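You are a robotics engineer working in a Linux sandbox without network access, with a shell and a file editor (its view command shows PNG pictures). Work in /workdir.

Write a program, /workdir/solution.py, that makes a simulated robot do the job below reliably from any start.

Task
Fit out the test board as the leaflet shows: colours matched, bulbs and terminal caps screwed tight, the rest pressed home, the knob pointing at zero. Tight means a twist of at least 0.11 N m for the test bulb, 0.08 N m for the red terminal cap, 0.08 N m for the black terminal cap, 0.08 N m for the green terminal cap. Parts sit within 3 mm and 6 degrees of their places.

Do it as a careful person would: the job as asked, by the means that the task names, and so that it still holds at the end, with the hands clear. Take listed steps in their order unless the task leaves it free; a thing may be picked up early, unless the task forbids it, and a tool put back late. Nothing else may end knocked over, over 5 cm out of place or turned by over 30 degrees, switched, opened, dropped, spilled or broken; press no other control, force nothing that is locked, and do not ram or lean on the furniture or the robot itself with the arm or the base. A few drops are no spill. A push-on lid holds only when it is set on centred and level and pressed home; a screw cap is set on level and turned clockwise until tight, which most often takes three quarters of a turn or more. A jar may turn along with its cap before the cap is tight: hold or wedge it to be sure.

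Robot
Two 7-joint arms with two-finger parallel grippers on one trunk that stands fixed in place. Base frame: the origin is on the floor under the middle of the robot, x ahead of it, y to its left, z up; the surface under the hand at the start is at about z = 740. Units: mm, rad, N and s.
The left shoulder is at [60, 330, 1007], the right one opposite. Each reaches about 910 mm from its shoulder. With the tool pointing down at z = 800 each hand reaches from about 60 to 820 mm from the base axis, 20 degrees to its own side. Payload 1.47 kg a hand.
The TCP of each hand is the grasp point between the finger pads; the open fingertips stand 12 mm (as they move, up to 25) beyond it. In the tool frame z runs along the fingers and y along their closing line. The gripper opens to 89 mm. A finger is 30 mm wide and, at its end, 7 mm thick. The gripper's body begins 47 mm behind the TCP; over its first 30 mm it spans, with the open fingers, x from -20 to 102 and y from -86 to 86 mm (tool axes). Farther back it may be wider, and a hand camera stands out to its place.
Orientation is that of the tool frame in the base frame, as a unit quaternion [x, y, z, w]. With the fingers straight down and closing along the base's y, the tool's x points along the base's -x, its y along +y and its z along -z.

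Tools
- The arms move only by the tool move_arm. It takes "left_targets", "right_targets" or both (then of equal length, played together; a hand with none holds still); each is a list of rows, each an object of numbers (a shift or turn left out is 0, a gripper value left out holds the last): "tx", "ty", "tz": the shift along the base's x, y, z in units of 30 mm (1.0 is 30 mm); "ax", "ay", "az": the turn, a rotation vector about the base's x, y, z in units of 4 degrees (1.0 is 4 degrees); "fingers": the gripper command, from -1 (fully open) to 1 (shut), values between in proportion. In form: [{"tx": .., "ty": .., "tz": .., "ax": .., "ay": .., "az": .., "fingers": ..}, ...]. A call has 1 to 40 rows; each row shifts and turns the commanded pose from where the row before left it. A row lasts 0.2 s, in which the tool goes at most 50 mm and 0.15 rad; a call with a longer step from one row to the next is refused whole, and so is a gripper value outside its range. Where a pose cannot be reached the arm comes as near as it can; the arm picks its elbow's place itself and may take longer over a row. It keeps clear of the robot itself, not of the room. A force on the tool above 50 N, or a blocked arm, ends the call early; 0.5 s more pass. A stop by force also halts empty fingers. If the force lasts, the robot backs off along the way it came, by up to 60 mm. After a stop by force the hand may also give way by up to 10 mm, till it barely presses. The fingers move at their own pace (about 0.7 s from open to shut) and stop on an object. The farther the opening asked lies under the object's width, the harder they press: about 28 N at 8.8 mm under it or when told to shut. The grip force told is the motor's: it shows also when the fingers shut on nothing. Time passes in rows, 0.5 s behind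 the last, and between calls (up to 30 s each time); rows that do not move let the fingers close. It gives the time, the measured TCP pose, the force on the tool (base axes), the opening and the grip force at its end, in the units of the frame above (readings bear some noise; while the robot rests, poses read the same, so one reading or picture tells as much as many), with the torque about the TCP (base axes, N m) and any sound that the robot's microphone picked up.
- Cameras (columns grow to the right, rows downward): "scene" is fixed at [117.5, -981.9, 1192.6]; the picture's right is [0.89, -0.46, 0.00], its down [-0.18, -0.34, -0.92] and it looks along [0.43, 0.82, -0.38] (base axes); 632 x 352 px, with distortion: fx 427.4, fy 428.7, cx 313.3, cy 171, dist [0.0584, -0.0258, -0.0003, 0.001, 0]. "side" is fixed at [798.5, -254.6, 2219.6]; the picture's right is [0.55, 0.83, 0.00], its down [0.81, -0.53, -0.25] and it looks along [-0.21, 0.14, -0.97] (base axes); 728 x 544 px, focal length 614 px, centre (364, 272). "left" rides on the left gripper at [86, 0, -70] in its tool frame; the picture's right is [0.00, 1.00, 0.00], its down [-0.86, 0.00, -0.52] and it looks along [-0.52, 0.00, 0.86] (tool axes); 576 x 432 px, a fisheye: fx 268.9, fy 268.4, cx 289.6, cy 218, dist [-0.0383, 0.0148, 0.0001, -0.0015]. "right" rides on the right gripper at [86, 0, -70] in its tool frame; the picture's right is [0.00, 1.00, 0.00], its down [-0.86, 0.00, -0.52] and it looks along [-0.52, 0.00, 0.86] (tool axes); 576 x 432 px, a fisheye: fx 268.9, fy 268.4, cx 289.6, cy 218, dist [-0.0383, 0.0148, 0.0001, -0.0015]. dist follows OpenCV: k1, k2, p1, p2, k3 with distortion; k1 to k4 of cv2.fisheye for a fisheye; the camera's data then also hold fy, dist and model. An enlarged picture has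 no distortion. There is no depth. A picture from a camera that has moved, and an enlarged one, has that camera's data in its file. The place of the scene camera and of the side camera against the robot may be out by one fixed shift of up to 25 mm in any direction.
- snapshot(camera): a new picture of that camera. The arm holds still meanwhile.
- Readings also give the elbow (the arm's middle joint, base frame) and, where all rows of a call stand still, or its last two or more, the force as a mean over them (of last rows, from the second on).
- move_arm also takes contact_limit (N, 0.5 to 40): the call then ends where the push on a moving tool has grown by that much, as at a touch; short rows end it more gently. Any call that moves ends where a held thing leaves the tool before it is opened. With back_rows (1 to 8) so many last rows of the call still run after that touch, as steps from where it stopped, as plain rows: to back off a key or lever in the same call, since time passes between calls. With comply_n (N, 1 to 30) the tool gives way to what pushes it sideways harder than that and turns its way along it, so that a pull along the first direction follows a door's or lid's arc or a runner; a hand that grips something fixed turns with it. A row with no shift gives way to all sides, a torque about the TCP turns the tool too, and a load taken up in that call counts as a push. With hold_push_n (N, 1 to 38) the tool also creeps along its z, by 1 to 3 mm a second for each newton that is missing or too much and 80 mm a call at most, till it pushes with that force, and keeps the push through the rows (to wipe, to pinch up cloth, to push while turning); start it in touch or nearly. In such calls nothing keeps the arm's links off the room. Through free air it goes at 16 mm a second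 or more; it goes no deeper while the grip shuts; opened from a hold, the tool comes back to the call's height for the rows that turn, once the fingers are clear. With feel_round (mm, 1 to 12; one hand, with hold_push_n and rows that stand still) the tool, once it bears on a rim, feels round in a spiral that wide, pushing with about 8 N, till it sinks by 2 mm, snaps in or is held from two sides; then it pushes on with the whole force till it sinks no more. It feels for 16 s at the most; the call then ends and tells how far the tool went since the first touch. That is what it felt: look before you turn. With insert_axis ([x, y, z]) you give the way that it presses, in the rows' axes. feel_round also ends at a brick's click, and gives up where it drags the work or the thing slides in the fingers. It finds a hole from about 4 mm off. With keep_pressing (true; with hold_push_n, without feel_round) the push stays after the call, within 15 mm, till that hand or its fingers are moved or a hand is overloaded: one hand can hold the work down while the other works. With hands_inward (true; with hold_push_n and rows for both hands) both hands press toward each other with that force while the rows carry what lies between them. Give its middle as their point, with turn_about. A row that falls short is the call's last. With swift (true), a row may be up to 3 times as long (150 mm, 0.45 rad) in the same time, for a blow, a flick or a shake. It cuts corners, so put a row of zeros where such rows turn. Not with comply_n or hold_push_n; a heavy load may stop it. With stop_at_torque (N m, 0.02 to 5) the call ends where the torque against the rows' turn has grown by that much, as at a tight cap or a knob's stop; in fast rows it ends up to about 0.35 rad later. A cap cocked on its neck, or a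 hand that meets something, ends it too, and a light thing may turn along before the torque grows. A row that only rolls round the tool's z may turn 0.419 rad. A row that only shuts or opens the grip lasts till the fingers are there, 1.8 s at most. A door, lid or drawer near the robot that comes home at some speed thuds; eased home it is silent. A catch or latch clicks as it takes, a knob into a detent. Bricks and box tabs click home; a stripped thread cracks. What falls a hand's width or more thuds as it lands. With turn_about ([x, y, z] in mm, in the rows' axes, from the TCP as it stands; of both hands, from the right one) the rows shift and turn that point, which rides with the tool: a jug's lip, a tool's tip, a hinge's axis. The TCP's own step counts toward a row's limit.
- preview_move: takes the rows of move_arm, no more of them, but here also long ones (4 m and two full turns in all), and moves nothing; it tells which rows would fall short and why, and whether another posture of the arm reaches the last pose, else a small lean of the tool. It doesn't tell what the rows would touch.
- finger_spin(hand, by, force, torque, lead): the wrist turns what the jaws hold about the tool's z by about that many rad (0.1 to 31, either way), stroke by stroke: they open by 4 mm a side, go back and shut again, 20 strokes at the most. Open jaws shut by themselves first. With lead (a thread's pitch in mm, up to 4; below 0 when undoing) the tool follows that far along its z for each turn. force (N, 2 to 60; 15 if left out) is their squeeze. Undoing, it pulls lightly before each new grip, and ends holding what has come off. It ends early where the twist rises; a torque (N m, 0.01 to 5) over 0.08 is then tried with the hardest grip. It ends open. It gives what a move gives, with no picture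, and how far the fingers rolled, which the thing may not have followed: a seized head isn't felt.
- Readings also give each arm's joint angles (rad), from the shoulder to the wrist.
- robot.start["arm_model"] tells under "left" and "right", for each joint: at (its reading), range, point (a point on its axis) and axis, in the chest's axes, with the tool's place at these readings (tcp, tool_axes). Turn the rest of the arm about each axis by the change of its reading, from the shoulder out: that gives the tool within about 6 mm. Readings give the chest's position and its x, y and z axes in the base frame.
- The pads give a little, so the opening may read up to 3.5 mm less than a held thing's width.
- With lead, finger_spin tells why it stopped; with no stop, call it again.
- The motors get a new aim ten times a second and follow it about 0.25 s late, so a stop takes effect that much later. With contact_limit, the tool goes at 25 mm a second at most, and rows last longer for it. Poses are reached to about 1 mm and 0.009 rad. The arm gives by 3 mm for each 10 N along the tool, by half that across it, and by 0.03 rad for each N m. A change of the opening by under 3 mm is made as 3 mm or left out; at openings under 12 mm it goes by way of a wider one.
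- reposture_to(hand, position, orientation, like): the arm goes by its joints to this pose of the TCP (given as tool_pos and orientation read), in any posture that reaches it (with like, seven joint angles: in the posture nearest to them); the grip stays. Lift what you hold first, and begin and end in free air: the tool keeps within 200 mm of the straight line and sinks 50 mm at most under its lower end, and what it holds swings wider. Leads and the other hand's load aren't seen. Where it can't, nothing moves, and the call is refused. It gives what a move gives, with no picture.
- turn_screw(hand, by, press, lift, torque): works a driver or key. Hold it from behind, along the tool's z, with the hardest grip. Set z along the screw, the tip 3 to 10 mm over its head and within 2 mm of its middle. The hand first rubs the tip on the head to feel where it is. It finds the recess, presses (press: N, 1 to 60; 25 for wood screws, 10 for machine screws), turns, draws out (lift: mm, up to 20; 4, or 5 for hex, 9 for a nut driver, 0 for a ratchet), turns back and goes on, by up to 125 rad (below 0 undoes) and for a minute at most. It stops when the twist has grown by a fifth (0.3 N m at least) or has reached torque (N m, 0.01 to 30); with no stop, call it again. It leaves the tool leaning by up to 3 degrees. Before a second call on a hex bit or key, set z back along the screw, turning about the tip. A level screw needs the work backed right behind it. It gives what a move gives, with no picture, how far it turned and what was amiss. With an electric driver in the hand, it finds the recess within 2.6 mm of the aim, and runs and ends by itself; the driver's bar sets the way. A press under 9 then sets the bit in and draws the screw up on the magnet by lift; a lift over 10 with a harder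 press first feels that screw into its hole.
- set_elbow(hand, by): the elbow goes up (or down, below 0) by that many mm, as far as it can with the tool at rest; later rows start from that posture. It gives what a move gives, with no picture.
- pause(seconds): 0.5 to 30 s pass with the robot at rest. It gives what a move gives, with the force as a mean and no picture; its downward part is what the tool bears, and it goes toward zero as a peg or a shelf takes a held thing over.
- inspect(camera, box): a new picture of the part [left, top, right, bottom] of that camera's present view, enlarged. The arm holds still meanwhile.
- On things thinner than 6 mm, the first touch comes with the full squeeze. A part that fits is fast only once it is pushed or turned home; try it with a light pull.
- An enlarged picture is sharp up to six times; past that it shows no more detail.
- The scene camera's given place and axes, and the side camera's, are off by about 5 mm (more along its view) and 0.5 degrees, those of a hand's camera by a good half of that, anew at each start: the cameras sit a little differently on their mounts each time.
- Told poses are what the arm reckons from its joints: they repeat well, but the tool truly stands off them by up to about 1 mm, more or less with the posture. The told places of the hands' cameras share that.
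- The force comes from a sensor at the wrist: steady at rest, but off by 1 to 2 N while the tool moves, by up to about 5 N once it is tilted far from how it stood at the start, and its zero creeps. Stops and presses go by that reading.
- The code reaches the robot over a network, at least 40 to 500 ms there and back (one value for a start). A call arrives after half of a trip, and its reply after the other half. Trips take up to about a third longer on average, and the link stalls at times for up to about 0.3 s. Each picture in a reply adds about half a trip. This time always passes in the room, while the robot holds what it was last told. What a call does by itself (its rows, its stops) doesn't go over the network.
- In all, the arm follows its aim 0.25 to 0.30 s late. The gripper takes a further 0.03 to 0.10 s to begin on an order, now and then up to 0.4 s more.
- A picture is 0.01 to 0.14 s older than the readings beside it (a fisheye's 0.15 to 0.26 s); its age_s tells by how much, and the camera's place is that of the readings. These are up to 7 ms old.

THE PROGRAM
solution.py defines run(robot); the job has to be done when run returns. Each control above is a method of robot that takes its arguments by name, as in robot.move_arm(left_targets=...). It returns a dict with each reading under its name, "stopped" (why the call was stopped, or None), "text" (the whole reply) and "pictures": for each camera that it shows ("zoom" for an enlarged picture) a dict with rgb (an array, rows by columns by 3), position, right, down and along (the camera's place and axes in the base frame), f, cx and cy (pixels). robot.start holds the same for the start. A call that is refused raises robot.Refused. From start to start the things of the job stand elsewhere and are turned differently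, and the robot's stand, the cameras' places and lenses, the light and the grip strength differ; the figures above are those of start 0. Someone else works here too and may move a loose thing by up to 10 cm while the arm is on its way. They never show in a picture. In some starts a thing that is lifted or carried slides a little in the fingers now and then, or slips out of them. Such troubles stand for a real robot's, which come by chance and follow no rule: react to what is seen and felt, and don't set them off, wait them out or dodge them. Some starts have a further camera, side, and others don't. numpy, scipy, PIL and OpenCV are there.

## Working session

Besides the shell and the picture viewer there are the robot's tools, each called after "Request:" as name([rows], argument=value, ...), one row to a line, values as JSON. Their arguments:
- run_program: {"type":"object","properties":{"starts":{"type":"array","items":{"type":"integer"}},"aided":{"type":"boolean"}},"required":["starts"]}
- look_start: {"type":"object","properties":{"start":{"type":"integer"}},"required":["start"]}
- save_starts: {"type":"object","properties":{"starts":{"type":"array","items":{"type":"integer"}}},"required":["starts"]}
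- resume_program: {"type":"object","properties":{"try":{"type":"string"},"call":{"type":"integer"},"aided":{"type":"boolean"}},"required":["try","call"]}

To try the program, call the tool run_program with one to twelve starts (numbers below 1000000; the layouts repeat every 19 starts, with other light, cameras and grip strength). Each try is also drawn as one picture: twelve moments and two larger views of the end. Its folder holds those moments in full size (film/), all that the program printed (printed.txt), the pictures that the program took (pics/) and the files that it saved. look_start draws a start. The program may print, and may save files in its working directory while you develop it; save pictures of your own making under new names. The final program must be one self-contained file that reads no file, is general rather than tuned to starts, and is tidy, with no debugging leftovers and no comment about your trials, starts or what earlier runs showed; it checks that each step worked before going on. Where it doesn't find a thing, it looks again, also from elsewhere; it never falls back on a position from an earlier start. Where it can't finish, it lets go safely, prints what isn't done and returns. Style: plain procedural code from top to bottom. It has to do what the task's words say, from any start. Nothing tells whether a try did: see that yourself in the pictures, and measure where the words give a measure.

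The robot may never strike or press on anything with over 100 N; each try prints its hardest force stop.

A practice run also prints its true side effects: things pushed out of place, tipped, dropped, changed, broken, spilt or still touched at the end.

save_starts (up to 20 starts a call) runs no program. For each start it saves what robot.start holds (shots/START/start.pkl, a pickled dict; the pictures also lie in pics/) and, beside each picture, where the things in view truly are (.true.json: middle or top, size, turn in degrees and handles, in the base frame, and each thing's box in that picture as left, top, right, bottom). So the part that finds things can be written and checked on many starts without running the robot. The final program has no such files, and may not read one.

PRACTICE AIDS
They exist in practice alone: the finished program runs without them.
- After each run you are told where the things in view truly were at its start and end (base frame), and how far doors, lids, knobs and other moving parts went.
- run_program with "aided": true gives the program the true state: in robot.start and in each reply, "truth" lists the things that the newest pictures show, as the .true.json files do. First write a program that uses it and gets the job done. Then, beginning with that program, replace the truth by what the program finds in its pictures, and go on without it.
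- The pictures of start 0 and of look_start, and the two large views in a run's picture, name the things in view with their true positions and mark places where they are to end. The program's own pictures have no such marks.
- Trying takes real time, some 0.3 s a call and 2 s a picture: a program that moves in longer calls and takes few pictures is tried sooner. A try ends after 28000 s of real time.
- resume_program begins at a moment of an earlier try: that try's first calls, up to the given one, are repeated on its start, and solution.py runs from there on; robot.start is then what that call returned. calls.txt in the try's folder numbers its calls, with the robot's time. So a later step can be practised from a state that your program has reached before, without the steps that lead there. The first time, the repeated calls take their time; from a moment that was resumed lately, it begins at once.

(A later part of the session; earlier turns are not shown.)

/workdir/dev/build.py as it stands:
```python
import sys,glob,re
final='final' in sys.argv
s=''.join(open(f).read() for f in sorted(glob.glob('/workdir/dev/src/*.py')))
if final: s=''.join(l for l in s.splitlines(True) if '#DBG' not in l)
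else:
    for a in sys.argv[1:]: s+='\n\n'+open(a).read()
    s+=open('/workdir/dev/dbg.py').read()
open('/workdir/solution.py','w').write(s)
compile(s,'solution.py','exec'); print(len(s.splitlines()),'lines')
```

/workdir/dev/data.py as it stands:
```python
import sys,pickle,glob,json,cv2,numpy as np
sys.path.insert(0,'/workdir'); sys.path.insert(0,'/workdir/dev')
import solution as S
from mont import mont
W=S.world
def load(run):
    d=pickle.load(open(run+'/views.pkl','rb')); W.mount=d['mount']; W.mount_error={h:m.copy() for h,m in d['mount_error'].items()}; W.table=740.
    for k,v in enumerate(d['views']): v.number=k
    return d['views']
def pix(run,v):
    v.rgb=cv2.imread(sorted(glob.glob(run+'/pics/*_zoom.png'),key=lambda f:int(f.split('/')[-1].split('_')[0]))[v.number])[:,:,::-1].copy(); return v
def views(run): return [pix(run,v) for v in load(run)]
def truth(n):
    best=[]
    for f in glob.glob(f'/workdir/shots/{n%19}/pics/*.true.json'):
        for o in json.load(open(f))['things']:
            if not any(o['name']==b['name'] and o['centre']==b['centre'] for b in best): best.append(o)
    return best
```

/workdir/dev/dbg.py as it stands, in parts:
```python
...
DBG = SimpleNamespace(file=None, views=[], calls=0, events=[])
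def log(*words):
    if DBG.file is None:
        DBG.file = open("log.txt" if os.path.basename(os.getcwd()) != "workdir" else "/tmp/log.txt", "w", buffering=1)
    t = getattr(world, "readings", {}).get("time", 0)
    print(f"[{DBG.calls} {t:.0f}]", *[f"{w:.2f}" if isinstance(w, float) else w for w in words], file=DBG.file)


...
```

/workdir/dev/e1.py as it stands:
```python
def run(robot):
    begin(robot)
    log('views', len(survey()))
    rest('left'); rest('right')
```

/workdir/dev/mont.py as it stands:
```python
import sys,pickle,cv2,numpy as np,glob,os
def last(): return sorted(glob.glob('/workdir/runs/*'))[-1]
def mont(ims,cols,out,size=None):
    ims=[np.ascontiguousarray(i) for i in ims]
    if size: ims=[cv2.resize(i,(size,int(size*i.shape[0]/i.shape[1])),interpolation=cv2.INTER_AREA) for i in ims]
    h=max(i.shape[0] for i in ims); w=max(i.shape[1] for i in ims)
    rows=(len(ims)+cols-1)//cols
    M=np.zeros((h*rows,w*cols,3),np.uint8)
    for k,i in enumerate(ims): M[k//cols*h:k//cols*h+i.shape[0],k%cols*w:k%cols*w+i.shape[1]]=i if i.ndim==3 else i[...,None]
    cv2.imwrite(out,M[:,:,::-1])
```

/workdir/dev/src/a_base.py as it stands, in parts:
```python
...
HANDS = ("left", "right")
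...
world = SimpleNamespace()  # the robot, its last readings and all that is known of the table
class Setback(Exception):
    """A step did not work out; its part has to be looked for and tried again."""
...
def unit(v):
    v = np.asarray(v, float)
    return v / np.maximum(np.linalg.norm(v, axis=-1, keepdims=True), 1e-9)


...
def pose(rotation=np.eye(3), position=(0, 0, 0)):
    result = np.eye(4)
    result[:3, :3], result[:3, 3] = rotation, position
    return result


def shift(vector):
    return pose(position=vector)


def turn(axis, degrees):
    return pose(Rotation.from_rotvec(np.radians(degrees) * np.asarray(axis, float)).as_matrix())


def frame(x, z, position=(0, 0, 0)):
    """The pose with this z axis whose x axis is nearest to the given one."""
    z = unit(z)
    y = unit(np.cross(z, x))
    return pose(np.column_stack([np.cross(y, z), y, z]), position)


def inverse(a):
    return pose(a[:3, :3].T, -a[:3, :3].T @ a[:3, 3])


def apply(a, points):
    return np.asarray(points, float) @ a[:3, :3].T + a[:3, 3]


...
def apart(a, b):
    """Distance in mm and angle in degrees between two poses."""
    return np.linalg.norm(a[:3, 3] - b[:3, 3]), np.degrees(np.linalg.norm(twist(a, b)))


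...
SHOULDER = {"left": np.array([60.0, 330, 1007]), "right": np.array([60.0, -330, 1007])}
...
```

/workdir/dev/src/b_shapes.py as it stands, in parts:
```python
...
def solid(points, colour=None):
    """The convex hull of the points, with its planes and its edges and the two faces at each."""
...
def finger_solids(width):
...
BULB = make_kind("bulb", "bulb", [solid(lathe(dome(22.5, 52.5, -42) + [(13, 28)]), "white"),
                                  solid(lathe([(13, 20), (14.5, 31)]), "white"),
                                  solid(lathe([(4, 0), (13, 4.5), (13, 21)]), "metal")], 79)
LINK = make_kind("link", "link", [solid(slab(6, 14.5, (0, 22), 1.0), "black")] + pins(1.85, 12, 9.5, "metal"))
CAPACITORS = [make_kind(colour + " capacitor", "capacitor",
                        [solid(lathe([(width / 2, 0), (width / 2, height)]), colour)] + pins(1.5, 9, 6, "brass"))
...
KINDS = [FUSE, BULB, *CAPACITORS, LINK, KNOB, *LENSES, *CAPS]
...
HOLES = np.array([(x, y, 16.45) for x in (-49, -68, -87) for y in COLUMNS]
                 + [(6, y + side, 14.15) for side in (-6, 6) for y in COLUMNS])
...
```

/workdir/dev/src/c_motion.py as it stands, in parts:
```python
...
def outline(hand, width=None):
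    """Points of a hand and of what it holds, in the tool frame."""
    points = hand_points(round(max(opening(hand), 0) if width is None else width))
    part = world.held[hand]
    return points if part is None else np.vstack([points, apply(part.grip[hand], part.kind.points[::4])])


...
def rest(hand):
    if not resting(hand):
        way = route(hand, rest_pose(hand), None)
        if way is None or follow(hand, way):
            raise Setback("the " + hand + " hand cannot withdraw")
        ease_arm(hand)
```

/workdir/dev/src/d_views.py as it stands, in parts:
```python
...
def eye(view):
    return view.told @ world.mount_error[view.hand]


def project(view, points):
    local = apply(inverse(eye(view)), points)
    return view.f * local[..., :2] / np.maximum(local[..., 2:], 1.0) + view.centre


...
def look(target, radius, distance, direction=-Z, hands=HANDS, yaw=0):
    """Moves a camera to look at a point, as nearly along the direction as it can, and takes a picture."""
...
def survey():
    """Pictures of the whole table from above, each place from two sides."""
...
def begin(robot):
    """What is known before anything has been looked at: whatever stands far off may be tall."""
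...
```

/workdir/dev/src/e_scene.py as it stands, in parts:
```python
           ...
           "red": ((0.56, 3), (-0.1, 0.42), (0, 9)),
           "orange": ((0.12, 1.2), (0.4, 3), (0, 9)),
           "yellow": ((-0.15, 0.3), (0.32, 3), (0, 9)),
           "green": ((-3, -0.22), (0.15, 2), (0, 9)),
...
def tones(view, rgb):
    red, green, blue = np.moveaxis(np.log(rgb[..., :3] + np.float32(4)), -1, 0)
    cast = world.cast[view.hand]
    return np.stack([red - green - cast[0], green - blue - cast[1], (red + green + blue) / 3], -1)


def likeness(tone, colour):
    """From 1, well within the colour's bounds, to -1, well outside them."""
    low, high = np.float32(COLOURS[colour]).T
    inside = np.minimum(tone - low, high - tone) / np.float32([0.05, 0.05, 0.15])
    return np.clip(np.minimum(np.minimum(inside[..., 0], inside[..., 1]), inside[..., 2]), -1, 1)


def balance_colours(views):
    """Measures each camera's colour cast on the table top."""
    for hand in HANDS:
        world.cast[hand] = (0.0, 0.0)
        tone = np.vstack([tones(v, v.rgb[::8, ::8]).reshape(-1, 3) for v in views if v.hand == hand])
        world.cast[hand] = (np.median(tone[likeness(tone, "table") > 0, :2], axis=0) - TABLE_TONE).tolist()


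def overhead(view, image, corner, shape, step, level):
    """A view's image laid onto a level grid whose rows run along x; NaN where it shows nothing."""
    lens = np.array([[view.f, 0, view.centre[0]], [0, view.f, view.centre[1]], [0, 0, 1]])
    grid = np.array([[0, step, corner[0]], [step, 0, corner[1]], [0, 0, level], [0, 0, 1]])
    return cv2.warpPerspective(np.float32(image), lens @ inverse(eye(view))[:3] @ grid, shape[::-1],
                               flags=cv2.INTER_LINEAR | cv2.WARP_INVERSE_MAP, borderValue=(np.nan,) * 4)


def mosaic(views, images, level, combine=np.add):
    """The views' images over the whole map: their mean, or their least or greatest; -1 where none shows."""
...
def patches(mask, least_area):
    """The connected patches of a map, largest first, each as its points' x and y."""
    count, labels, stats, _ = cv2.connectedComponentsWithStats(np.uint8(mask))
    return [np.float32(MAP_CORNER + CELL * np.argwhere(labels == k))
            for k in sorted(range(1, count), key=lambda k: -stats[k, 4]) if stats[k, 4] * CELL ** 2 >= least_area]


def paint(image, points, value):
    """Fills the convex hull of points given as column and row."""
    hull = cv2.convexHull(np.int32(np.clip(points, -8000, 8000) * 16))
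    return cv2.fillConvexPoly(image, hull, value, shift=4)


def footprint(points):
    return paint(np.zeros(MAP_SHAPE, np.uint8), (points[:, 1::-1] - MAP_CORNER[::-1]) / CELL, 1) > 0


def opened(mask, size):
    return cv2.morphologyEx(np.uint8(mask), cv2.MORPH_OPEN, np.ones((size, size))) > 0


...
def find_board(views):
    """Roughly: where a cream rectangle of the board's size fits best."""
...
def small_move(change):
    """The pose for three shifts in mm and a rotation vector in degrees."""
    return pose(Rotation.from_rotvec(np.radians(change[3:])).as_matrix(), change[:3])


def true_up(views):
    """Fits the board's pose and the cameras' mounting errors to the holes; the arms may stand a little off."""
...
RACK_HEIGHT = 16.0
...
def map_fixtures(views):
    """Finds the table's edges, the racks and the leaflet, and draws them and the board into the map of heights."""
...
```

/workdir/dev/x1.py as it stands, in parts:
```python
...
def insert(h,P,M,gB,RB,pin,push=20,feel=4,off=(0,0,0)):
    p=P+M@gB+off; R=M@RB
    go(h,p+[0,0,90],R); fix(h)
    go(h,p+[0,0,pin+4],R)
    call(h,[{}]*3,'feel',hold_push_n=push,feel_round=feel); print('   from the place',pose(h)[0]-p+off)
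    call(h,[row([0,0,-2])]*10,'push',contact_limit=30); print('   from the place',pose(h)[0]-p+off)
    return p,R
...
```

View /workdir/pics/a.png

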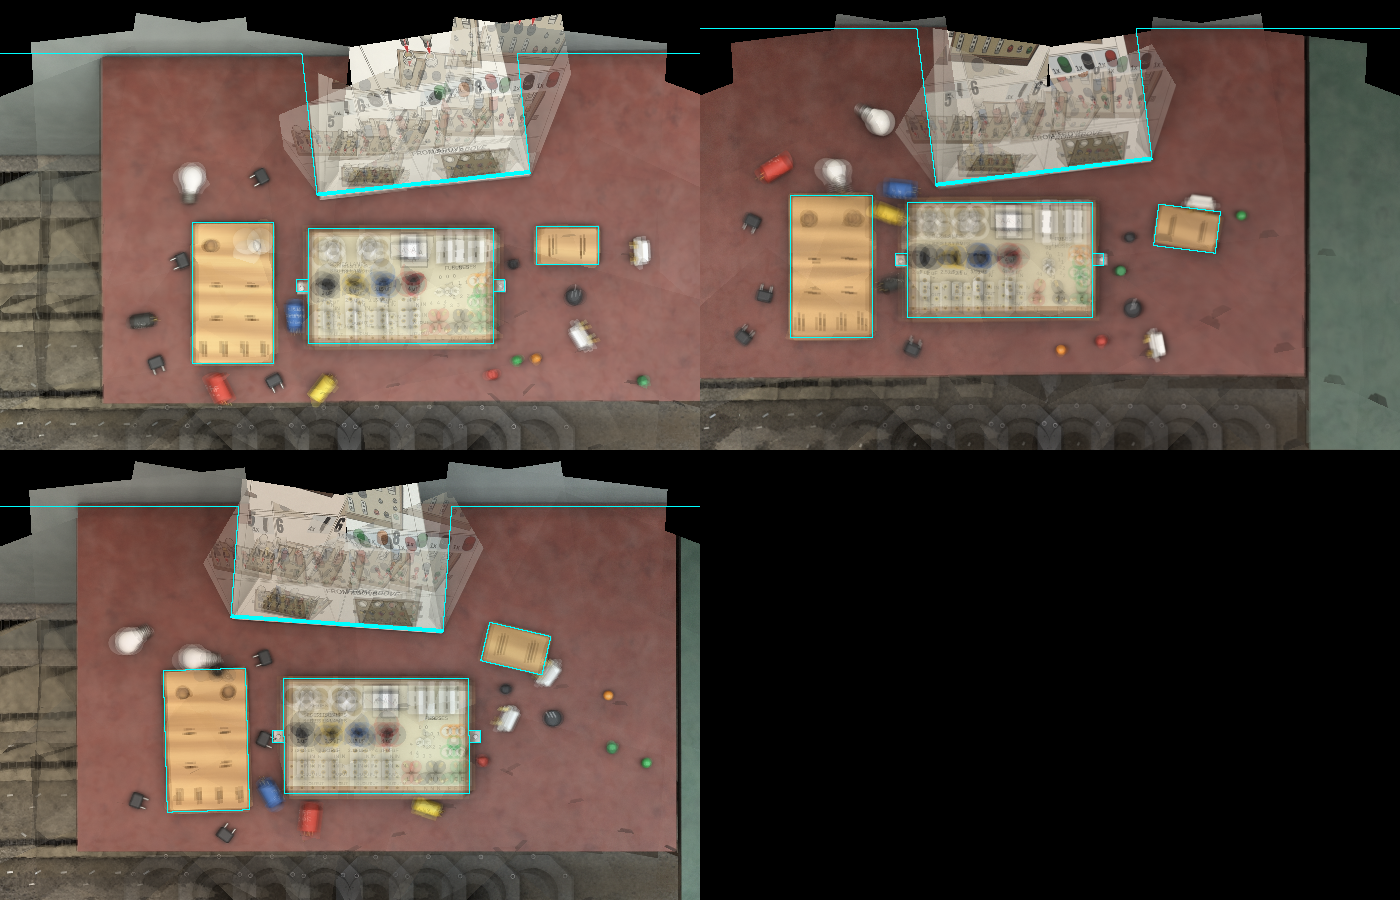

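```bash
cd /workdir/dev && cat > src/f_fit.py <<'E'


# ---------------------------------------------------------------- fitting a part's edges to pictures

PROFILE_STEP = 0.2


def hidden(points, camera, body):
    """Which points a convex solid hides from a camera, all in the solid's frame."""
    height = points @ body.planes[:, :3].T + body.planes[:, 3] + 0.05
    rate = (camera - points) @ body.planes[:, :3].T + 1e-9
    crossing = -height / rate
    return np.where(rate < 0, crossing, 0).max(1) < np.where(rate > 0, crossing, 1).min(1)


def visible_edges(kind, place, view):
    """The numbers of the edge samples that a view shows, and which of those lie on a solid's outline."""
    edges, camera = kind.edges, eye(view)[:3, 3]
    local = apply(inverse(place), camera)
    facing = np.einsum("nfk,nk->nf", edges.faces, local - edges.points) > 0
    rim = facing[:, 0] != facing[:, 1]
    crease = facing.all(1) & ((edges.faces[:, 0] * edges.faces[:, 1]).sum(1) < 0.75)
    chosen = np.flatnonzero(rim | crease)
    for number, body in enumerate(kind.solids):
        chosen = chosen[(edges.solid[chosen] == number) | ~hidden(edges.points[chosen], local, body)]
    for hand_pose, width in view.hands.values():
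        if np.linalg.norm(hand_pose[:3, 3] - place[:3, 3]) < 200:
            for body in finger_solids(width):
                points = apply(inverse(hand_pose) @ place, edges.points[chosen])
                chosen = chosen[~hidden(points, apply(inverse(hand_pose), camera), body)]
    pixels = project(view, apply(place, edges.points[chosen]))
    chosen = chosen[((pixels > 4) & (pixels < np.array(view.rgb.shape[1::-1]) - 5)).all(1)]
    return chosen, rim[chosen]


def edge_profiles(kind, place, view, axes, reach):
    """For each visible edge sample: how it moves across its edge for small moves about the axes,
    how much the picture looks like that edge at each distance across, and its weight."""
    chosen, rim = visible_edges(kind, place, view)
    count = int(reach / PROFILE_STEP)
    if len(chosen) < 5:
        return np.zeros((0, 6)), np.zeros((0, 2 * count + 1)), np.zeros(0)
    edges = kind.edges
    points = apply(place, edges.points[chosen])
    pixels = project(view, points)
    scale = view.f / apply(inverse(eye(view)), points)[:, 2:]
    along = project(view, apply(place, edges.points[chosen] + edges.along[chosen])) - pixels
    weight = edges.length[chosen] * np.minimum(np.linalg.norm(along / scale, axis=1), 1)
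    along = unit(along)
    across = along[:, ::-1] * [1, -1]
    outward = project(view, apply(place, edges.points[chosen] + edges.faces[chosen].sum(1))) - pixels
    across *= np.where((across * outward).sum(1, keepdims=True) < 0, -1, 1)
    moves = [project(view, apply(axes @ small_move(change) @ inverse(axes), points)) - pixels for change in np.eye(6)]
    slopes = np.einsum("jnk,nk->nj", moves, across / scale)

    blur = max(0.2 * float(np.median(scale)), 0.8)
    smooth = cv2.GaussianBlur(np.float32(view.rgb), (0, 0), blur)
    line = pixels[:, None] + PROFILE_STEP * np.arange(-count, count + 1)[:, None] * (scale * across)[:, None]

    def tone_at(offset):
        where = np.float32(line + offset[:, None])
        return tones(view, cv2.remap(smooth, where, None, cv2.INTER_LINEAR, borderMode=cv2.BORDER_REPLICATE))

    sharp, skew = (np.linalg.norm((tone_at(blur * way) - tone_at(-blur * way)) * [1.5, 1.5, 1], axis=-1)
                   for way in (across, along))
    crest = sharp / (cv2.dilate(sharp, np.ones((1, 7))) + 1e-6)
    score = crest ** 2 * sharp ** 2 / (sharp ** 2 + 2 * skew ** 2 + 0.07 ** 2)
    tone = tone_at(0 * across)
    step_out = np.r_[np.ones(7), 0, -np.ones(7)][None] / 14
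    for number, body in enumerate(kind.solids):
        own = rim & (edges.solid[chosen] == number)
        if own.any():
            score[own] += cv2.filter2D(np.float64(likeness(tone[own], body.colour)), -1, step_out)
        if body.colour != kind.colour:
            weight[own] *= 1.5
    return slopes, score, weight


def refine(kind, place, sights, axes, spread):
    """The pose near this one whose edges fit the pictures best, and how well they fit.

    Each sight is a view and the pose, in that view, of the frame in which place and axes are given.
    The spread tells how far the pose may be off along and about the axes, in mm and degrees.
    """
    random = np.random.default_rng(0)
    spread, total, fit = np.array(spread, float), np.zeros(6), 0.0
    for share in (1, 0.5, 0.2):
        reach = min(2.5 * share * (spread[:3].max() + spread[3:].max() / 3), 12) + 2
        slopes, score, weight = (np.concatenate(a) for a in zip(*(
            edge_profiles(kind, base @ place, view, base @ axes, reach) for view, base in sights)))
        if weight.sum() < 15:
            return place, 0.0
        weight, rows = weight / weight.sum(), np.arange(len(weight))
        mean, scatter = np.zeros(6), np.diag(spread * share)
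        for softness in (0.6, 0.5, 0.4, 0.3, 0.3, 0.2, 0.2, 0.15):
            soft = cv2.GaussianBlur(score, (21, 1), softness * (0.5 + share) / PROFILE_STEP)
            trials = mean + random.standard_normal((900 if softness == 0.6 else 250, 6)) @ scatter.T
            columns = np.clip((trials @ slopes.T / PROFILE_STEP + soft.shape[1] / 2).astype(int), 0, soft.shape[1] - 1)
            fits_of_trials = soft[rows, columns] @ weight
            best = np.argsort(0.008 * (((total + trials) / spread) ** 2).sum(1) - fits_of_trials)[:25]
            scatter = np.linalg.cholesky(1.3 * np.cov(trials[best].T) + np.diag((0.01 * spread) ** 2))
            mean, fit = trials[best[:12]].mean(0), fits_of_trials[best[:12]].mean()
        place, total = axes @ small_move(mean) @ inverse(axes) @ place, total + mean
    return place, float(fit)


def best_roll(kind, place, sights, axes, spread):
    """Like refine, for a capacitor whose pins may stand at any angle about its axis."""
    place, _ = refine(kind, place, sights, axes, spread)
    about_axis = place @ shift(kind.middle)
    trials = [refine(kind, place @ turn(Z, roll), sights, about_axis, (0.3, 0.3, 0.5, 0.5, 0.5, 14))
              for roll in range(0, 180, 36)]
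    return max(trials, key=lambda trial: trial[1])
E
cat > src/g_find.py <<'E'


# ---------------------------------------------------------------- finding the loose parts

PATCH_STEP = 1.25


def cast_onto(view, points, level):
    """Where points appear on a level plane as seen from a view's camera."""
    camera = eye(view)[:3, 3]
    rays = points - camera
    return camera[:2] + rays[:, :2] * (camera[2] - level) / np.maximum(-rays[:, 2:], 15)


def shows(view, point, radius):
    """Whether a view takes in all that lies within a radius of a point."""
    pixels = project(view, point + radius * np.array([X, Y, -X, -Y]))
    return bool(((pixels > 0) & (pixels < view.rgb.shape[1::-1])).all())


def evidence(view, spot, reach, known):
    """The colours round a spot, seen from above, and where they tell nothing: off the table and at known bodies."""
    half = int((reach + 95) / PATCH_STEP)
    corner, shape = spot[:2] - half * PATCH_STEP, (2 * half + 1,) * 2
    rgb = overhead(view, view.rgb, corner, shape, PATCH_STEP, spot[2])
    usable = paint(np.zeros(shape, np.uint8), (cast_onto(view, world.table_top, spot[2]) - corner)[:, ::-1] / PATCH_STEP, 1)
    fingers = [apply(place, body.points) for place, width in view.hands.values() for body in finger_solids(width)]
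    for body in world.clutter + fingers + [apply(part.pose, part.kind.corners) for part in known]:
        paint(usable, (cast_onto(view, body, spot[2]) - corner)[:, ::-1] / PATCH_STEP, 0)
    usable = np.float32(cv2.erode(usable, np.ones((3, 3))) * np.isfinite(rgb[..., 0]))
    tone = tones(view, np.nan_to_num(rgb))
    return SimpleNamespace(view=view, corner=corner, level=spot[2], usable=usable,
                           colour=lru_cache(None)(lambda colour: np.float32(likeness(tone, colour) * usable)))


def match(kind, place, patches_seen, reach):
    """Slides a part's silhouettes over the patches. Gives the best pose, its score in square mm of
    matching colour, that score's share of the area in view, and the share of the area that is in view."""
    count = int(reach / PATCH_STEP)
    score, layers = np.zeros((2 * count + 1,) * 2, np.float32), []
    for patch in patches_seen:
        outlines = [(cast_onto(patch.view, apply(place, body.points), patch.level) - patch.corner) / PATCH_STEP
                    for body in kind.solids]
        low = np.maximum(np.vstack(outlines).min(0).astype(int), count)
        high = np.minimum(np.vstack(outlines).max(0).astype(int) + 2, len(patch.usable) - count)
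        if (high - low).min() < 2:
            continue
        masks = {body.colour: np.zeros(high - low, np.float32) for body in kind.solids}
        for body, points in zip(kind.solids, outlines):
            paint(masks[body.colour], (points - low)[:, ::-1], 1)
        window = np.s_[low[0] - count:high[0] + count, low[1] - count:high[1] + count]
        for colour, mask in masks.items():
            colours = patch.colour(colour)[window]
            if colour != kind.colour:
                mask, colours = mask * (1 - masks[kind.colour]), np.maximum(colours, -0.3)
            score += cv2.matchTemplate(colours, mask, cv2.TM_CCORR)
            layers.append((patch.usable[window], mask))
    i, j = np.unravel_index(score.argmax(), score.shape)
    in_view = sum((usable[i:i + len(mask), j:j + mask.shape[1]] * mask).sum() for usable, mask in layers)
    return SimpleNamespace(kind=kind, pose=shift(PATCH_STEP * np.array([i - count, j - count, 0])) @ place,
                           score=score.max() * PATCH_STEP ** 2 / len(patches_seen), share=score.max() / (in_view + 1),
                           in_view=in_view / (sum(mask.sum() for _, mask in layers) + 1))


def middle(part):
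    return apply(part.pose, part.kind.middle)


def laid(kind, attitude, spot, level):
    """The pose of a part in this attitude, with its middle over a spot and its lowest point at a level."""
    lowest = apply(attitude, kind.corners)[:, 2].min()
    return shift([*(spot[:2] - apply(attitude, kind.middle)[:2]), level - lowest]) @ attitude


def resting_poses(kind, spot):
    """The ways in which a part may stand or lie at a spot."""
    at_rack = min([-cv2.pointPolygonTest(np.float32(rack[::2, :2]), spot[:2].tolist(), True) for rack in world.racks] + [99])
    levels = [0] * bool(at_rack > -25) + [RACK_HEIGHT] * bool(at_rack < 10)
    ways = []
    if kind.family in ("knob", "lens", "cap"):
        ways += [(np.eye(4), level) for level in levels]
    else:
        rolls = (0, 90) if kind.family == "capacitor" else (0,)
        ways += [(turn(Z, yaw) @ turn(Y, kind.lying) @ turn(Z, roll), level)
                 for yaw, roll, level in product(range(0, 360, 15), rolls, levels)]
        if at_rack < 15:
            yaws = (0,) if kind.family in ("bulb", "capacitor") else range(0, 180, 15)
            ways += [(turn(Z, yaw), 4.5 if kind is BULB else RACK_HEIGHT + kind.bottom) for yaw in yaws]
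    return [laid(kind, attitude, spot, world.table + level) for attitude, level in ways]


def level_axes(part):
    """Axes through a part's middle: z up, x along the part if it lies."""
    return frame(part.pose[:3, 2] if abs(part.pose[2, 2]) < 0.9 else part.pose[:3, 0], Z, middle(part))


def settle(part, views, leaning=True):
    """Fits a part's pose to the views: as it rests, or leaning on something if that fits clearly better."""
    sights = [(view, np.eye(4)) for view in views]
    fit_pose = best_roll if part.kind.family == "capacitor" else refine
    flat = fit_pose(part.kind, part.pose, sights, level_axes(part), (2, 2, 0.3, 0.5, 0.5, 6))
    part.pose, part.fit = flat
    if leaning and len(views) > 1 and abs(part.pose[2, 2]) < 0.9:
        tilted = fit_pose(part.kind, part.pose, sights, level_axes(part), (2, 2, 4, 6, 10, 4))
        log("    settle", part.kind.name, flat[1], tilted[1], apart(flat[0], tilted[0]))  #DBG
        if tilted[1] > flat[1] + 0.08:
            part.pose, part.fit = tilted


def views_of(views, spot, radius, most=3):
    """The views that show a spot most nearly from above."""
    showing = [view for view in views if shows(view, spot, radius)] or [view for view in views if shows(view, spot, 0)]
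    return sorted(showing, key=lambda view: -unit(eye(view)[:3, 3] - spot)[2])[:most]


def best_match(kinds, views, spot, reach, known):
    """The kind and pose that explain the most colour round a spot, or None."""
    patches_seen = [evidence(view, spot, reach, known) for view in views]
    if not patches_seen or not kinds:
        return None
    found = [match(kind, place, patches_seen, reach) for kind in kinds for place in resting_poses(kind, spot)]
    found = [match(f.kind, f.pose, patches_seen, 5) for f in sorted(found, key=lambda f: -f.score)[:12]]
    found = [f for f in found if f.share > 0.5 and f.in_view > 0.35 and f.score > 90
             and all(np.linalg.norm(middle(f) - middle(part)) > 15 for part in known)]
    return max(found, key=lambda f: f.score, default=None)


def detect(views, kinds, known):
    """The parts of these kinds, each kind as often as it is listed, that the views show besides the known ones."""
    open_table = footprint(world.table_top) & (world.fixtures < world.table + RACK_HEIGHT + 1)
    found = []
    for colour in sorted({kind.colour for kind in kinds}):
        candidates = [kind for kind in KINDS if kind.colour == colour and any(kind is k for k in kinds)]
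        images = [likeness(tones(view, view.rgb), colour) for view in views]
        mask = np.any([mosaic(views, images, world.table + level) > 0.2 for level in (10, 30, 55)], axis=0)
        for patch in patches(opened(mask & open_table, 4), 90):
            tiles = np.maximum(np.ceil(np.ptp(patch, axis=0) / 80), 1)
            tile_of = np.minimum((patch - patch.min(0)) // (np.ptp(patch, axis=0) / tiles + 0.01), tiles - 1) @ [100, 1]
            for tile in np.unique(tile_of):
                points = patch[tile_of == tile]
                spot = np.r_[(points.min(0) + points.max(0)) / 2, world.table + 12]
                for _ in range(3):
                    part = best_match(candidates, views_of(views, spot, 30), spot, np.ptp(points, axis=0).max() / 2 + 4, known + found)
                    if part is None:
                        break
                    settle(part, views_of(views, middle(part), part.kind.radius))
                    log("  found", part.kind.name, middle(part), "axis", part.pose[:3, 2], "score", float(part.score), float(part.share), float(part.in_view), "fit", part.fit)  #DBG
                    found.append(part)
    chosen = []
    for part in sorted(found, key=lambda part: -part.fit * part.share):
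        if part.fit > 0.4 and sum(p.kind is part.kind for p in chosen) < sum(k is part.kind for k in kinds):
            chosen.append(SimpleNamespace(kind=part.kind, pose=part.pose, fit=part.fit, grip={}, done=False))
    return chosen
E
cat >> data.py <<'E'
def draw(v,kind,place,size=200,pad=1.25):
    c=S.apply(place,kind.middle); u=S.project(v,c); r=kind.radius*pad*v.f/S.apply(S.inverse(S.eye(v)),c)[2]; k=size/(2*r)
    im=cv2.warpAffine(v.rgb,np.array([[k,0,size/2-k*u[0]],[0,k,size/2-k*u[1]]]),(size,size),flags=cv2.INTER_CUBIC)
    ch,rim=S.visible_edges(kind,place,v)
    for p,b in zip((S.project(v,S.apply(place,kind.edges.points[ch]))-u)*k+size/2,rim): cv2.circle(im,(int(p[0]*8),int(p[1]*8)),5,(0,255,255) if b else (255,0,255),-1,cv2.LINE_AA,3)
    return im
def scene(run):
    V=views(run); W.cast={}; W.parts=[]; W.held=dict.fromkeys(S.HANDS); W.mount_error={h:np.eye(4) for h in S.HANDS}
    S.balance_colours(V[:24]); S.find_board(V[:24]); ok=S.true_up(V[:32]); S.map_fixtures(V[:24]); return V
def compare(parts,n):
    out=[]
    for o in truth(n):
        name={'test bulb':'bulb','fuse carrier':'fuse','shorting link':'link','regulator knob':'knob'}.get(o['name'],o['name'])
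        d=[S.middle(p)-o['centre'] for p in parts if p.kind.name==name]
        d=min(d,key=np.linalg.norm) if d else np.ones(3)*99
        out.append((name,d))
    return out
E
cd .. && python3 dev/build.py dev/e1.py && cat > /tmp/c4.py <<'E'
import sys; sys.path.insert(0,'/workdir/dev')
from data import *
import time
ims=[]
for n in (14,):
    V=scene(f'runs/011_start{n}'); t=time.time()
    P=S.detect(V,[k for k,_ in S.STEPS],[]); print(n,len(P),time.time()-t)
    print([(a,b.round(1).tolist()) for a,b in compare(P,n)])
    for p in P:
        for v in S.views_of(V,S.middle(p),p.kind.radius,2): ims.append(draw(v,p.kind,p.pose))
mont(ims,9,'pics/a.png')
E
python3 /tmp/c4.py; cut -c1-170 /tmp/log.txt
```

```text
1160 lines
14 18 37.78627419471741
[('bulb', [0.7, 0.2, 0.3]), ('bulb', [0.6, -0.4, 1.3]), ('fuse', [0.4, 0.0, -1.1]), ('fuse', [0.5, 0.1, -0.0]), ('black capacitor', [-4.9, 7.9, -2.0]), ('link', [0.2, -0.3, -0.2]), ('yellow capacitor', [0.3, -0.5, 0.8]), ('link', [1.0, -0.0, -0.3]), ('blue capacitor', [0.4, -0.2, -0.2]), ('link', [0.9, -0.6, -0.3]), ('red capacitor', [0.9, 0.1, -0.1]), ('link', [1.2, 0.1, -0.1]), ('knob', [1.1, 0.2, 0.3]), ('orange lens', [0.2, -0.4, 0.3]), ('green lens', [0.9, -0.5, 0.4]), ('red terminal cap', [0.4, -0.7, 0.3])]
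[0 0] true_up 4 53 0.12 [525.62 -55.13 771.83] [ 0.06  0.45 -2.12 -1.24 -0.28 -0.26  0.19 -0.68 -0.59 -5.5  -0.05 -0.31 -0.02] 0.10
[0 0] true_up 4 60 0.09 [525.72 -54.94 771.83] [ 0.08  0.24 -2.23 -1.27 -0.3  -0.26  0.18 -0.54 -0.5  -5.56 -0.01 -0.35 -0.03] 0.11
[0 0] table 296.00 994.00 -654.00 544.00 leaflet [ 735.43 -184.    764.32  232.  ] racks [array([517.62, 285.25, 285.67, 170.53]), array([ 700.84, -333.7 ,  103.22,  137.
[0 0]   found knob [ 562.14 -406.77  749.31] axis [ 0. -0.  1.] score 685.52 0.67 1.00 fit 1.06
[0 0]     settle link 0.77 0.79 (np.float64(0.6272225991206635), np.float64(4.051396375454485))
[0 0]   found link [518.25 166.71 745.76] axis [ 0.41  0.91 -0.  ] score 622.52 0.76 0.95 fit 0.77
[0 0]   found black capacitor [656.06 263.89 773.98] axis [ 0. -0.  1.] score 597.01 0.56 1.00 fit 0.81
[0 0]     settle link 0.88 0.90 (np.float64(0.5513460589859351), np.float64(6.1567996842629995))
[0 0]   found link [680.97 175.   745.71] axis [ 0.33 -0.94 -0.  ] score 589.12 0.67 1.00 fit 0.88
[0 0]     settle link 0.84 0.86 (np.float64(0.1430170586873454), np.float64(2.639319284932309))
[0 0]   found link [396.15 420.15 745.86] axis [ 0.34  0.94 -0.  ] score 559.42 0.62 1.00 fit 0.84
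[0 0]     settle link 0.88 0.88 (np.float64(0.6391526893897617), np.float64(5.006994382169238))
[0 0]   found link [333.86 245.4  745.74] axis [-0.82  0.58 -0.  ] score 575.93 0.65 1.00 fit 0.88
[0 0]   found black terminal cap [ 620.56 -312.39  748.89] axis [-0.  0.  1.] score 229.45 0.58 1.00 fit 1.10
[0 0]     settle blue capacitor 1.29 1.29 (np.float64(0.14362302539261063), np.float64(176.52269203923126))
[0 0]   found blue capacitor [415.41 160.84 754.82] axis [-0.87 -0.5  -0.01] score 1413.72 0.72 1.00 fit 1.29
[0 0]   found green terminal cap [ 502.81 -524.67  748.95] axis [-0. -0.  1.] score 278.77 0.66 1.00 fit 1.13
[0 0]   found green lens [ 472.85 -593.53  748.43] axis [ 0. -0.  1.] score 224.96 0.77 1.00 fit 1.62
[0 0]   found orange lens [ 608.21 -517.4   748.26] axis [ 0. -0.  1.] score 199.56 0.70 1.00 fit 1.44
[0 0]     settle red capacitor 1.33 1.32 (np.float64(0.03356832184147172), np.float64(1.2322893513871993))
[0 0]   found red capacitor [358.85  79.06 755.91] axis [ 0.99 -0.12 -0.  ] score 1727.75 0.78 1.00 fit 1.33
[0 0]   found red terminal cap [ 476.37 -266.74  749.27] axis [0. 0. 1.] score 337.91 0.79 1.00 fit 1.14
[0 0]     settle bulb 1.08 1.11 (np.float64(1.3405610061449948), np.float64(3.3286780831136067))
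[0 0]   found bulb [718.73 431.21 759.31] axis [-0.53  0.83  0.19] score 2303.03 0.85 1.00 fit 1.08
[0 0]     settle bulb 0.89 0.90 (np.float64(0.623366241854309), np.float64(3.556070015992432))
[0 0]   found bulb [679.58 299.63 759.28] axis [0.   0.98 0.19] score 2112.12 0.83 0.94 fit 0.89
[0 0]     settle fuse 0.87 0.88 (np.float64(0.28662546454914145), np.float64(0.8141823968178754))
[0 0]   found fuse [ 561.5  -313.94  751.97] axis [-0.41 -0.86 -0.31] score 1220.08 0.75 1.00 fit 0.87
[0 0]     settle fuse 0.69 0.78 (np.float64(1.228807272789562), np.float64(2.9942559053161997))
[0 0]   found fuse [ 652.44 -395.96  752.9 ] axis [-0.55 -0.75 -0.36] score 1061.69 0.63 0.99 fit 0.78
[0 0]     settle yellow capacitor 0.04 0.04 (np.float64(0.4241238604248778), np.float64(71.71043543400718))
[0 0]   found yellow capacitor [436.84 259.3  769.33] axis [-0.53 -0.85  0.  ] score 1026.33 0.55 0.99 fit 0.04
[0 0]     settle yellow capacitor 0.03 0.03 (np.float64(1.2964443865579574), np.float64(2.7947058077882145))
[0 0]   found yellow capacitor [454.44 338.21 769.34] axis [ 0.96  0.27 -0.  ] score 1286.34 0.68 1.00 fit 0.03
[0 0]     settle yellow capacitor 0.02 0.02 (np.float64(1.1350166187156303), np.float64(0.892150685343663))
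[0 0]   found yellow capacitor [455.01 301.11 769.34] axis [ 0.96 -0.28  0.  ] score 1194.64 0.64 0.98 fit 0.02
[0 0]     settle yellow capacitor 0.03 0.03 (np.float64(0.7814499459786051), np.float64(0.9740988389324019))
[0 0]   found yellow capacitor [602.86 285.54 769.34] axis [ 0.69 -0.72 -0.  ] score 1517.70 0.81 0.99 fit 0.03
[0 0]     settle yellow capacitor 0.05 0.06 (np.float64(2.7889407698481303), np.float64(6.433317827700265))
[0 0]   found yellow capacitor [603.89 235.52 769.41] axis [ 1.    0.03 -0.  ] score 1248.61 0.66 1.00 fit 0.05
[0 0]     settle yellow capacitor 0.16 0.16 (np.float64(1.5753700415777514), np.float64(145.10066875257314))
[0 0]   found yellow capacitor [598.76 348.29 769.36] axis [1.   0.03 0.  ] score 967.58 0.63 0.82 fit 0.16
[0 0]     settle yellow capacitor 0.03 0.04 (np.float64(2.9683847793996168), np.float64(105.90734987458069))
[0 0]   found yellow capacitor [599.51 318.66 769.37] axis [ 0.96 -0.27  0.  ] score 649.60 0.63 0.54 fit 0.03
[0 0]     settle yellow capacitor 0.29 0.37 (np.float64(9.826111433023579), np.float64(8.943353439520871))
[0 0]   found yellow capacitor [644.14 238.17 761.3 ] axis [ 0.   -1.    0.07] score 968.51 0.93 0.54 fit 0.37
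[0 0]     settle yellow capacitor 0.32 0.33 (np.float64(0.5138294705642296), np.float64(28.405341143528435))
[0 0]   found yellow capacitor [640.66 297.44 769.31] axis [-0.02  1.   -0.  ] score 950.39 0.97 0.51 fit 0.32
[0 0]     settle yellow capacitor 0.03 0.03 (np.float64(0.9059236359563404), np.float64(1.1790211932652515))
[0 0]   found yellow capacitor [576.35 267.26 769.35] axis [ 0.86 -0.51 -0.  ] score 774.49 0.51 0.82 fit 0.03
[0 0]     settle yellow capacitor 0.36 0.42 (np.float64(4.104399491855801), np.float64(76.56290773555345))
[0 0]   found yellow capacitor [639.44 338.71 769.32] axis [ 0.03 -1.    0.  ] score 694.55 0.95 0.40 fit 0.36
[0 0]     settle yellow capacitor 0.25 0.27 (np.float64(2.9903010146931903), np.float64(1.2860274284697433))
[0 0]   found yellow capacitor [ 717.46 -336.45  769.48] axis [-0.24 -0.97  0.  ] score 1595.13 0.86 1.00 fit 0.25
[0 0]     settle yellow capacitor 0.18 0.22 (np.float64(4.332595532827972), np.float64(103.09799044948474))
[0 0]   found yellow capacitor [ 689.19 -329.72  769.26] axis [-0.25 -0.97  0.01] score 1089.66 0.59 0.99 fit 0.18
[0 0]     settle yellow capacitor 0.36 0.35 (np.float64(0.514366697498219), np.float64(1.3822786478741405))
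[0 0]   found yellow capacitor [ 686.02 -378.86  769.29] axis [ 0.97 -0.24 -0.  ] score 1026.88 0.63 0.89 fit 0.36
[0 0]     settle yellow capacitor 0.49 0.50 (np.float64(0.5588829425690389), np.float64(5.344767839065475))
[0 0]   found yellow capacitor [ 718.18 -289.46  753.28] axis [ 0.97 -0.24  0.  ] score 1380.78 0.87 0.95 fit 0.49
[0 0]     settle yellow capacitor 0.22 0.33 (np.float64(6.083514148957137), np.float64(109.82362029398459))
[0 0]   found yellow capacitor [ 684.9  -296.62  759.49] axis [-0.24 -0.97  0.02] score 369.15 0.54 0.41 fit 0.33
[0 0]     settle yellow capacitor 1.07 1.13 (np.float64(2.0065370350853575), np.float64(2.4732116361309555))
[0 0]   found yellow capacitor [ 382.31 -159.49  753.77] axis [ 0.31  0.95 -0.  ] score 1475.00 0.88 1.00 fit 1.07
```

View /workdir/pics/a.png

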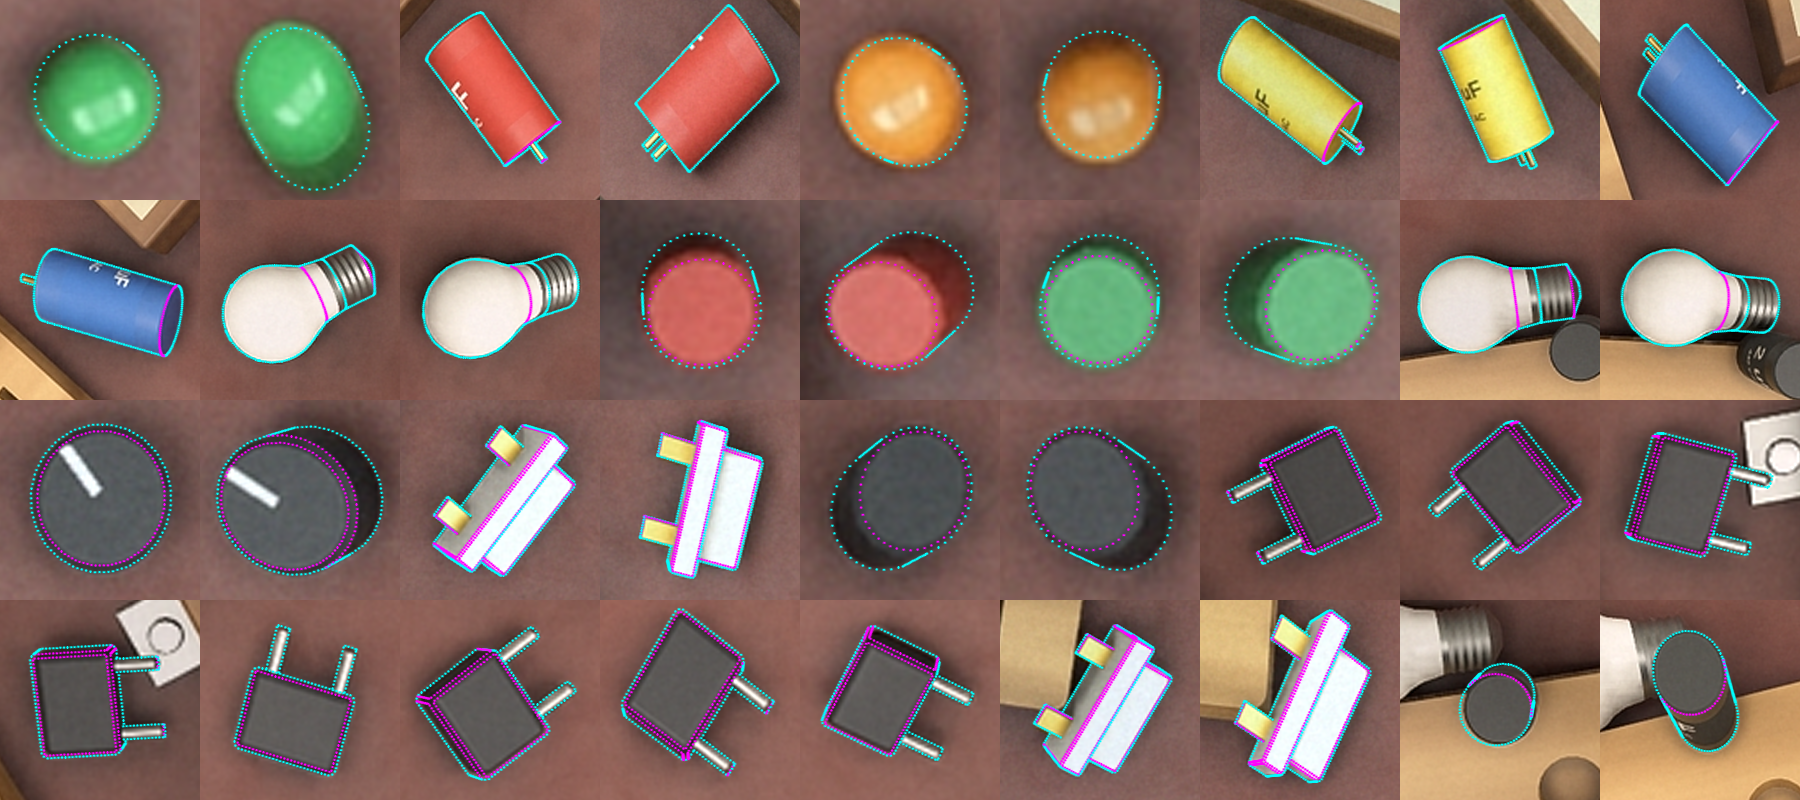

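```bash
cd /workdir/dev && python3 - <<'E'
s=open('src/e_scene.py').read()
s=s.replace('"orange": ((0.12, 1.2), (0.4, 3), (0, 9))','"orange": ((0.14, 1.2), (0.48, 3), (0, 9))').replace('"yellow": ((-0.15, 0.3), (0.32, 3), (0, 9))','"yellow": ((-0.15, 0.24), (0.43, 3), (0, 9))')
s+='''

def get_bearings():
    """Surveys the table, finds the board, trues up the cameras on it and maps the fixtures. Gives the views."""
    views = survey()
    balance_colours(views)
    find_board(views)
    map_fixtures(views)
    close_ups = []
    for distance in (200, 250):
        holes = apply(world.board, HOLES.mean(0))
        for hand in HANDS[::-1]:
            outward = unit((holes - SHOULDER[hand]) * [1, 1, 0])
            for yaw, lean in ((-110, 0 * Z), (-40, 0.5 * np.cross(outward, Z)), (0, 0.5 * outward), (110, 0 * Z)):
                close_ups.append(look(holes, 105, distance, lean - Z, [hand], yaw))
            rest(hand)
        if true_up(views + [view for view in close_ups if view is not None]):
            map_fixtures(views)
            return views
    raise Setback("the board was not found")
'''
open('src/e_scene.py','w').write(s)
s=open('src/g_find.py').read()
s=s.replace("f.share > 0.5 and","f.share > 0.35 and").replace("""                    found.append(part)
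""","""                    if part.fit < 0.45:
                        break
                    found.append(part)
""").replace("if part.fit > 0.4 and sum(","if sum(")
open('src/g_find.py','w').write(s)
s=open('src/f_fit.py').read()
open('e1.py','w').write('''def run(robot):
    begin(robot)
    log('views', len(get_bearings()))
''')
E
cd .. && python3 dev/build.py dev/e1.py
```

```text
1181 lines
```

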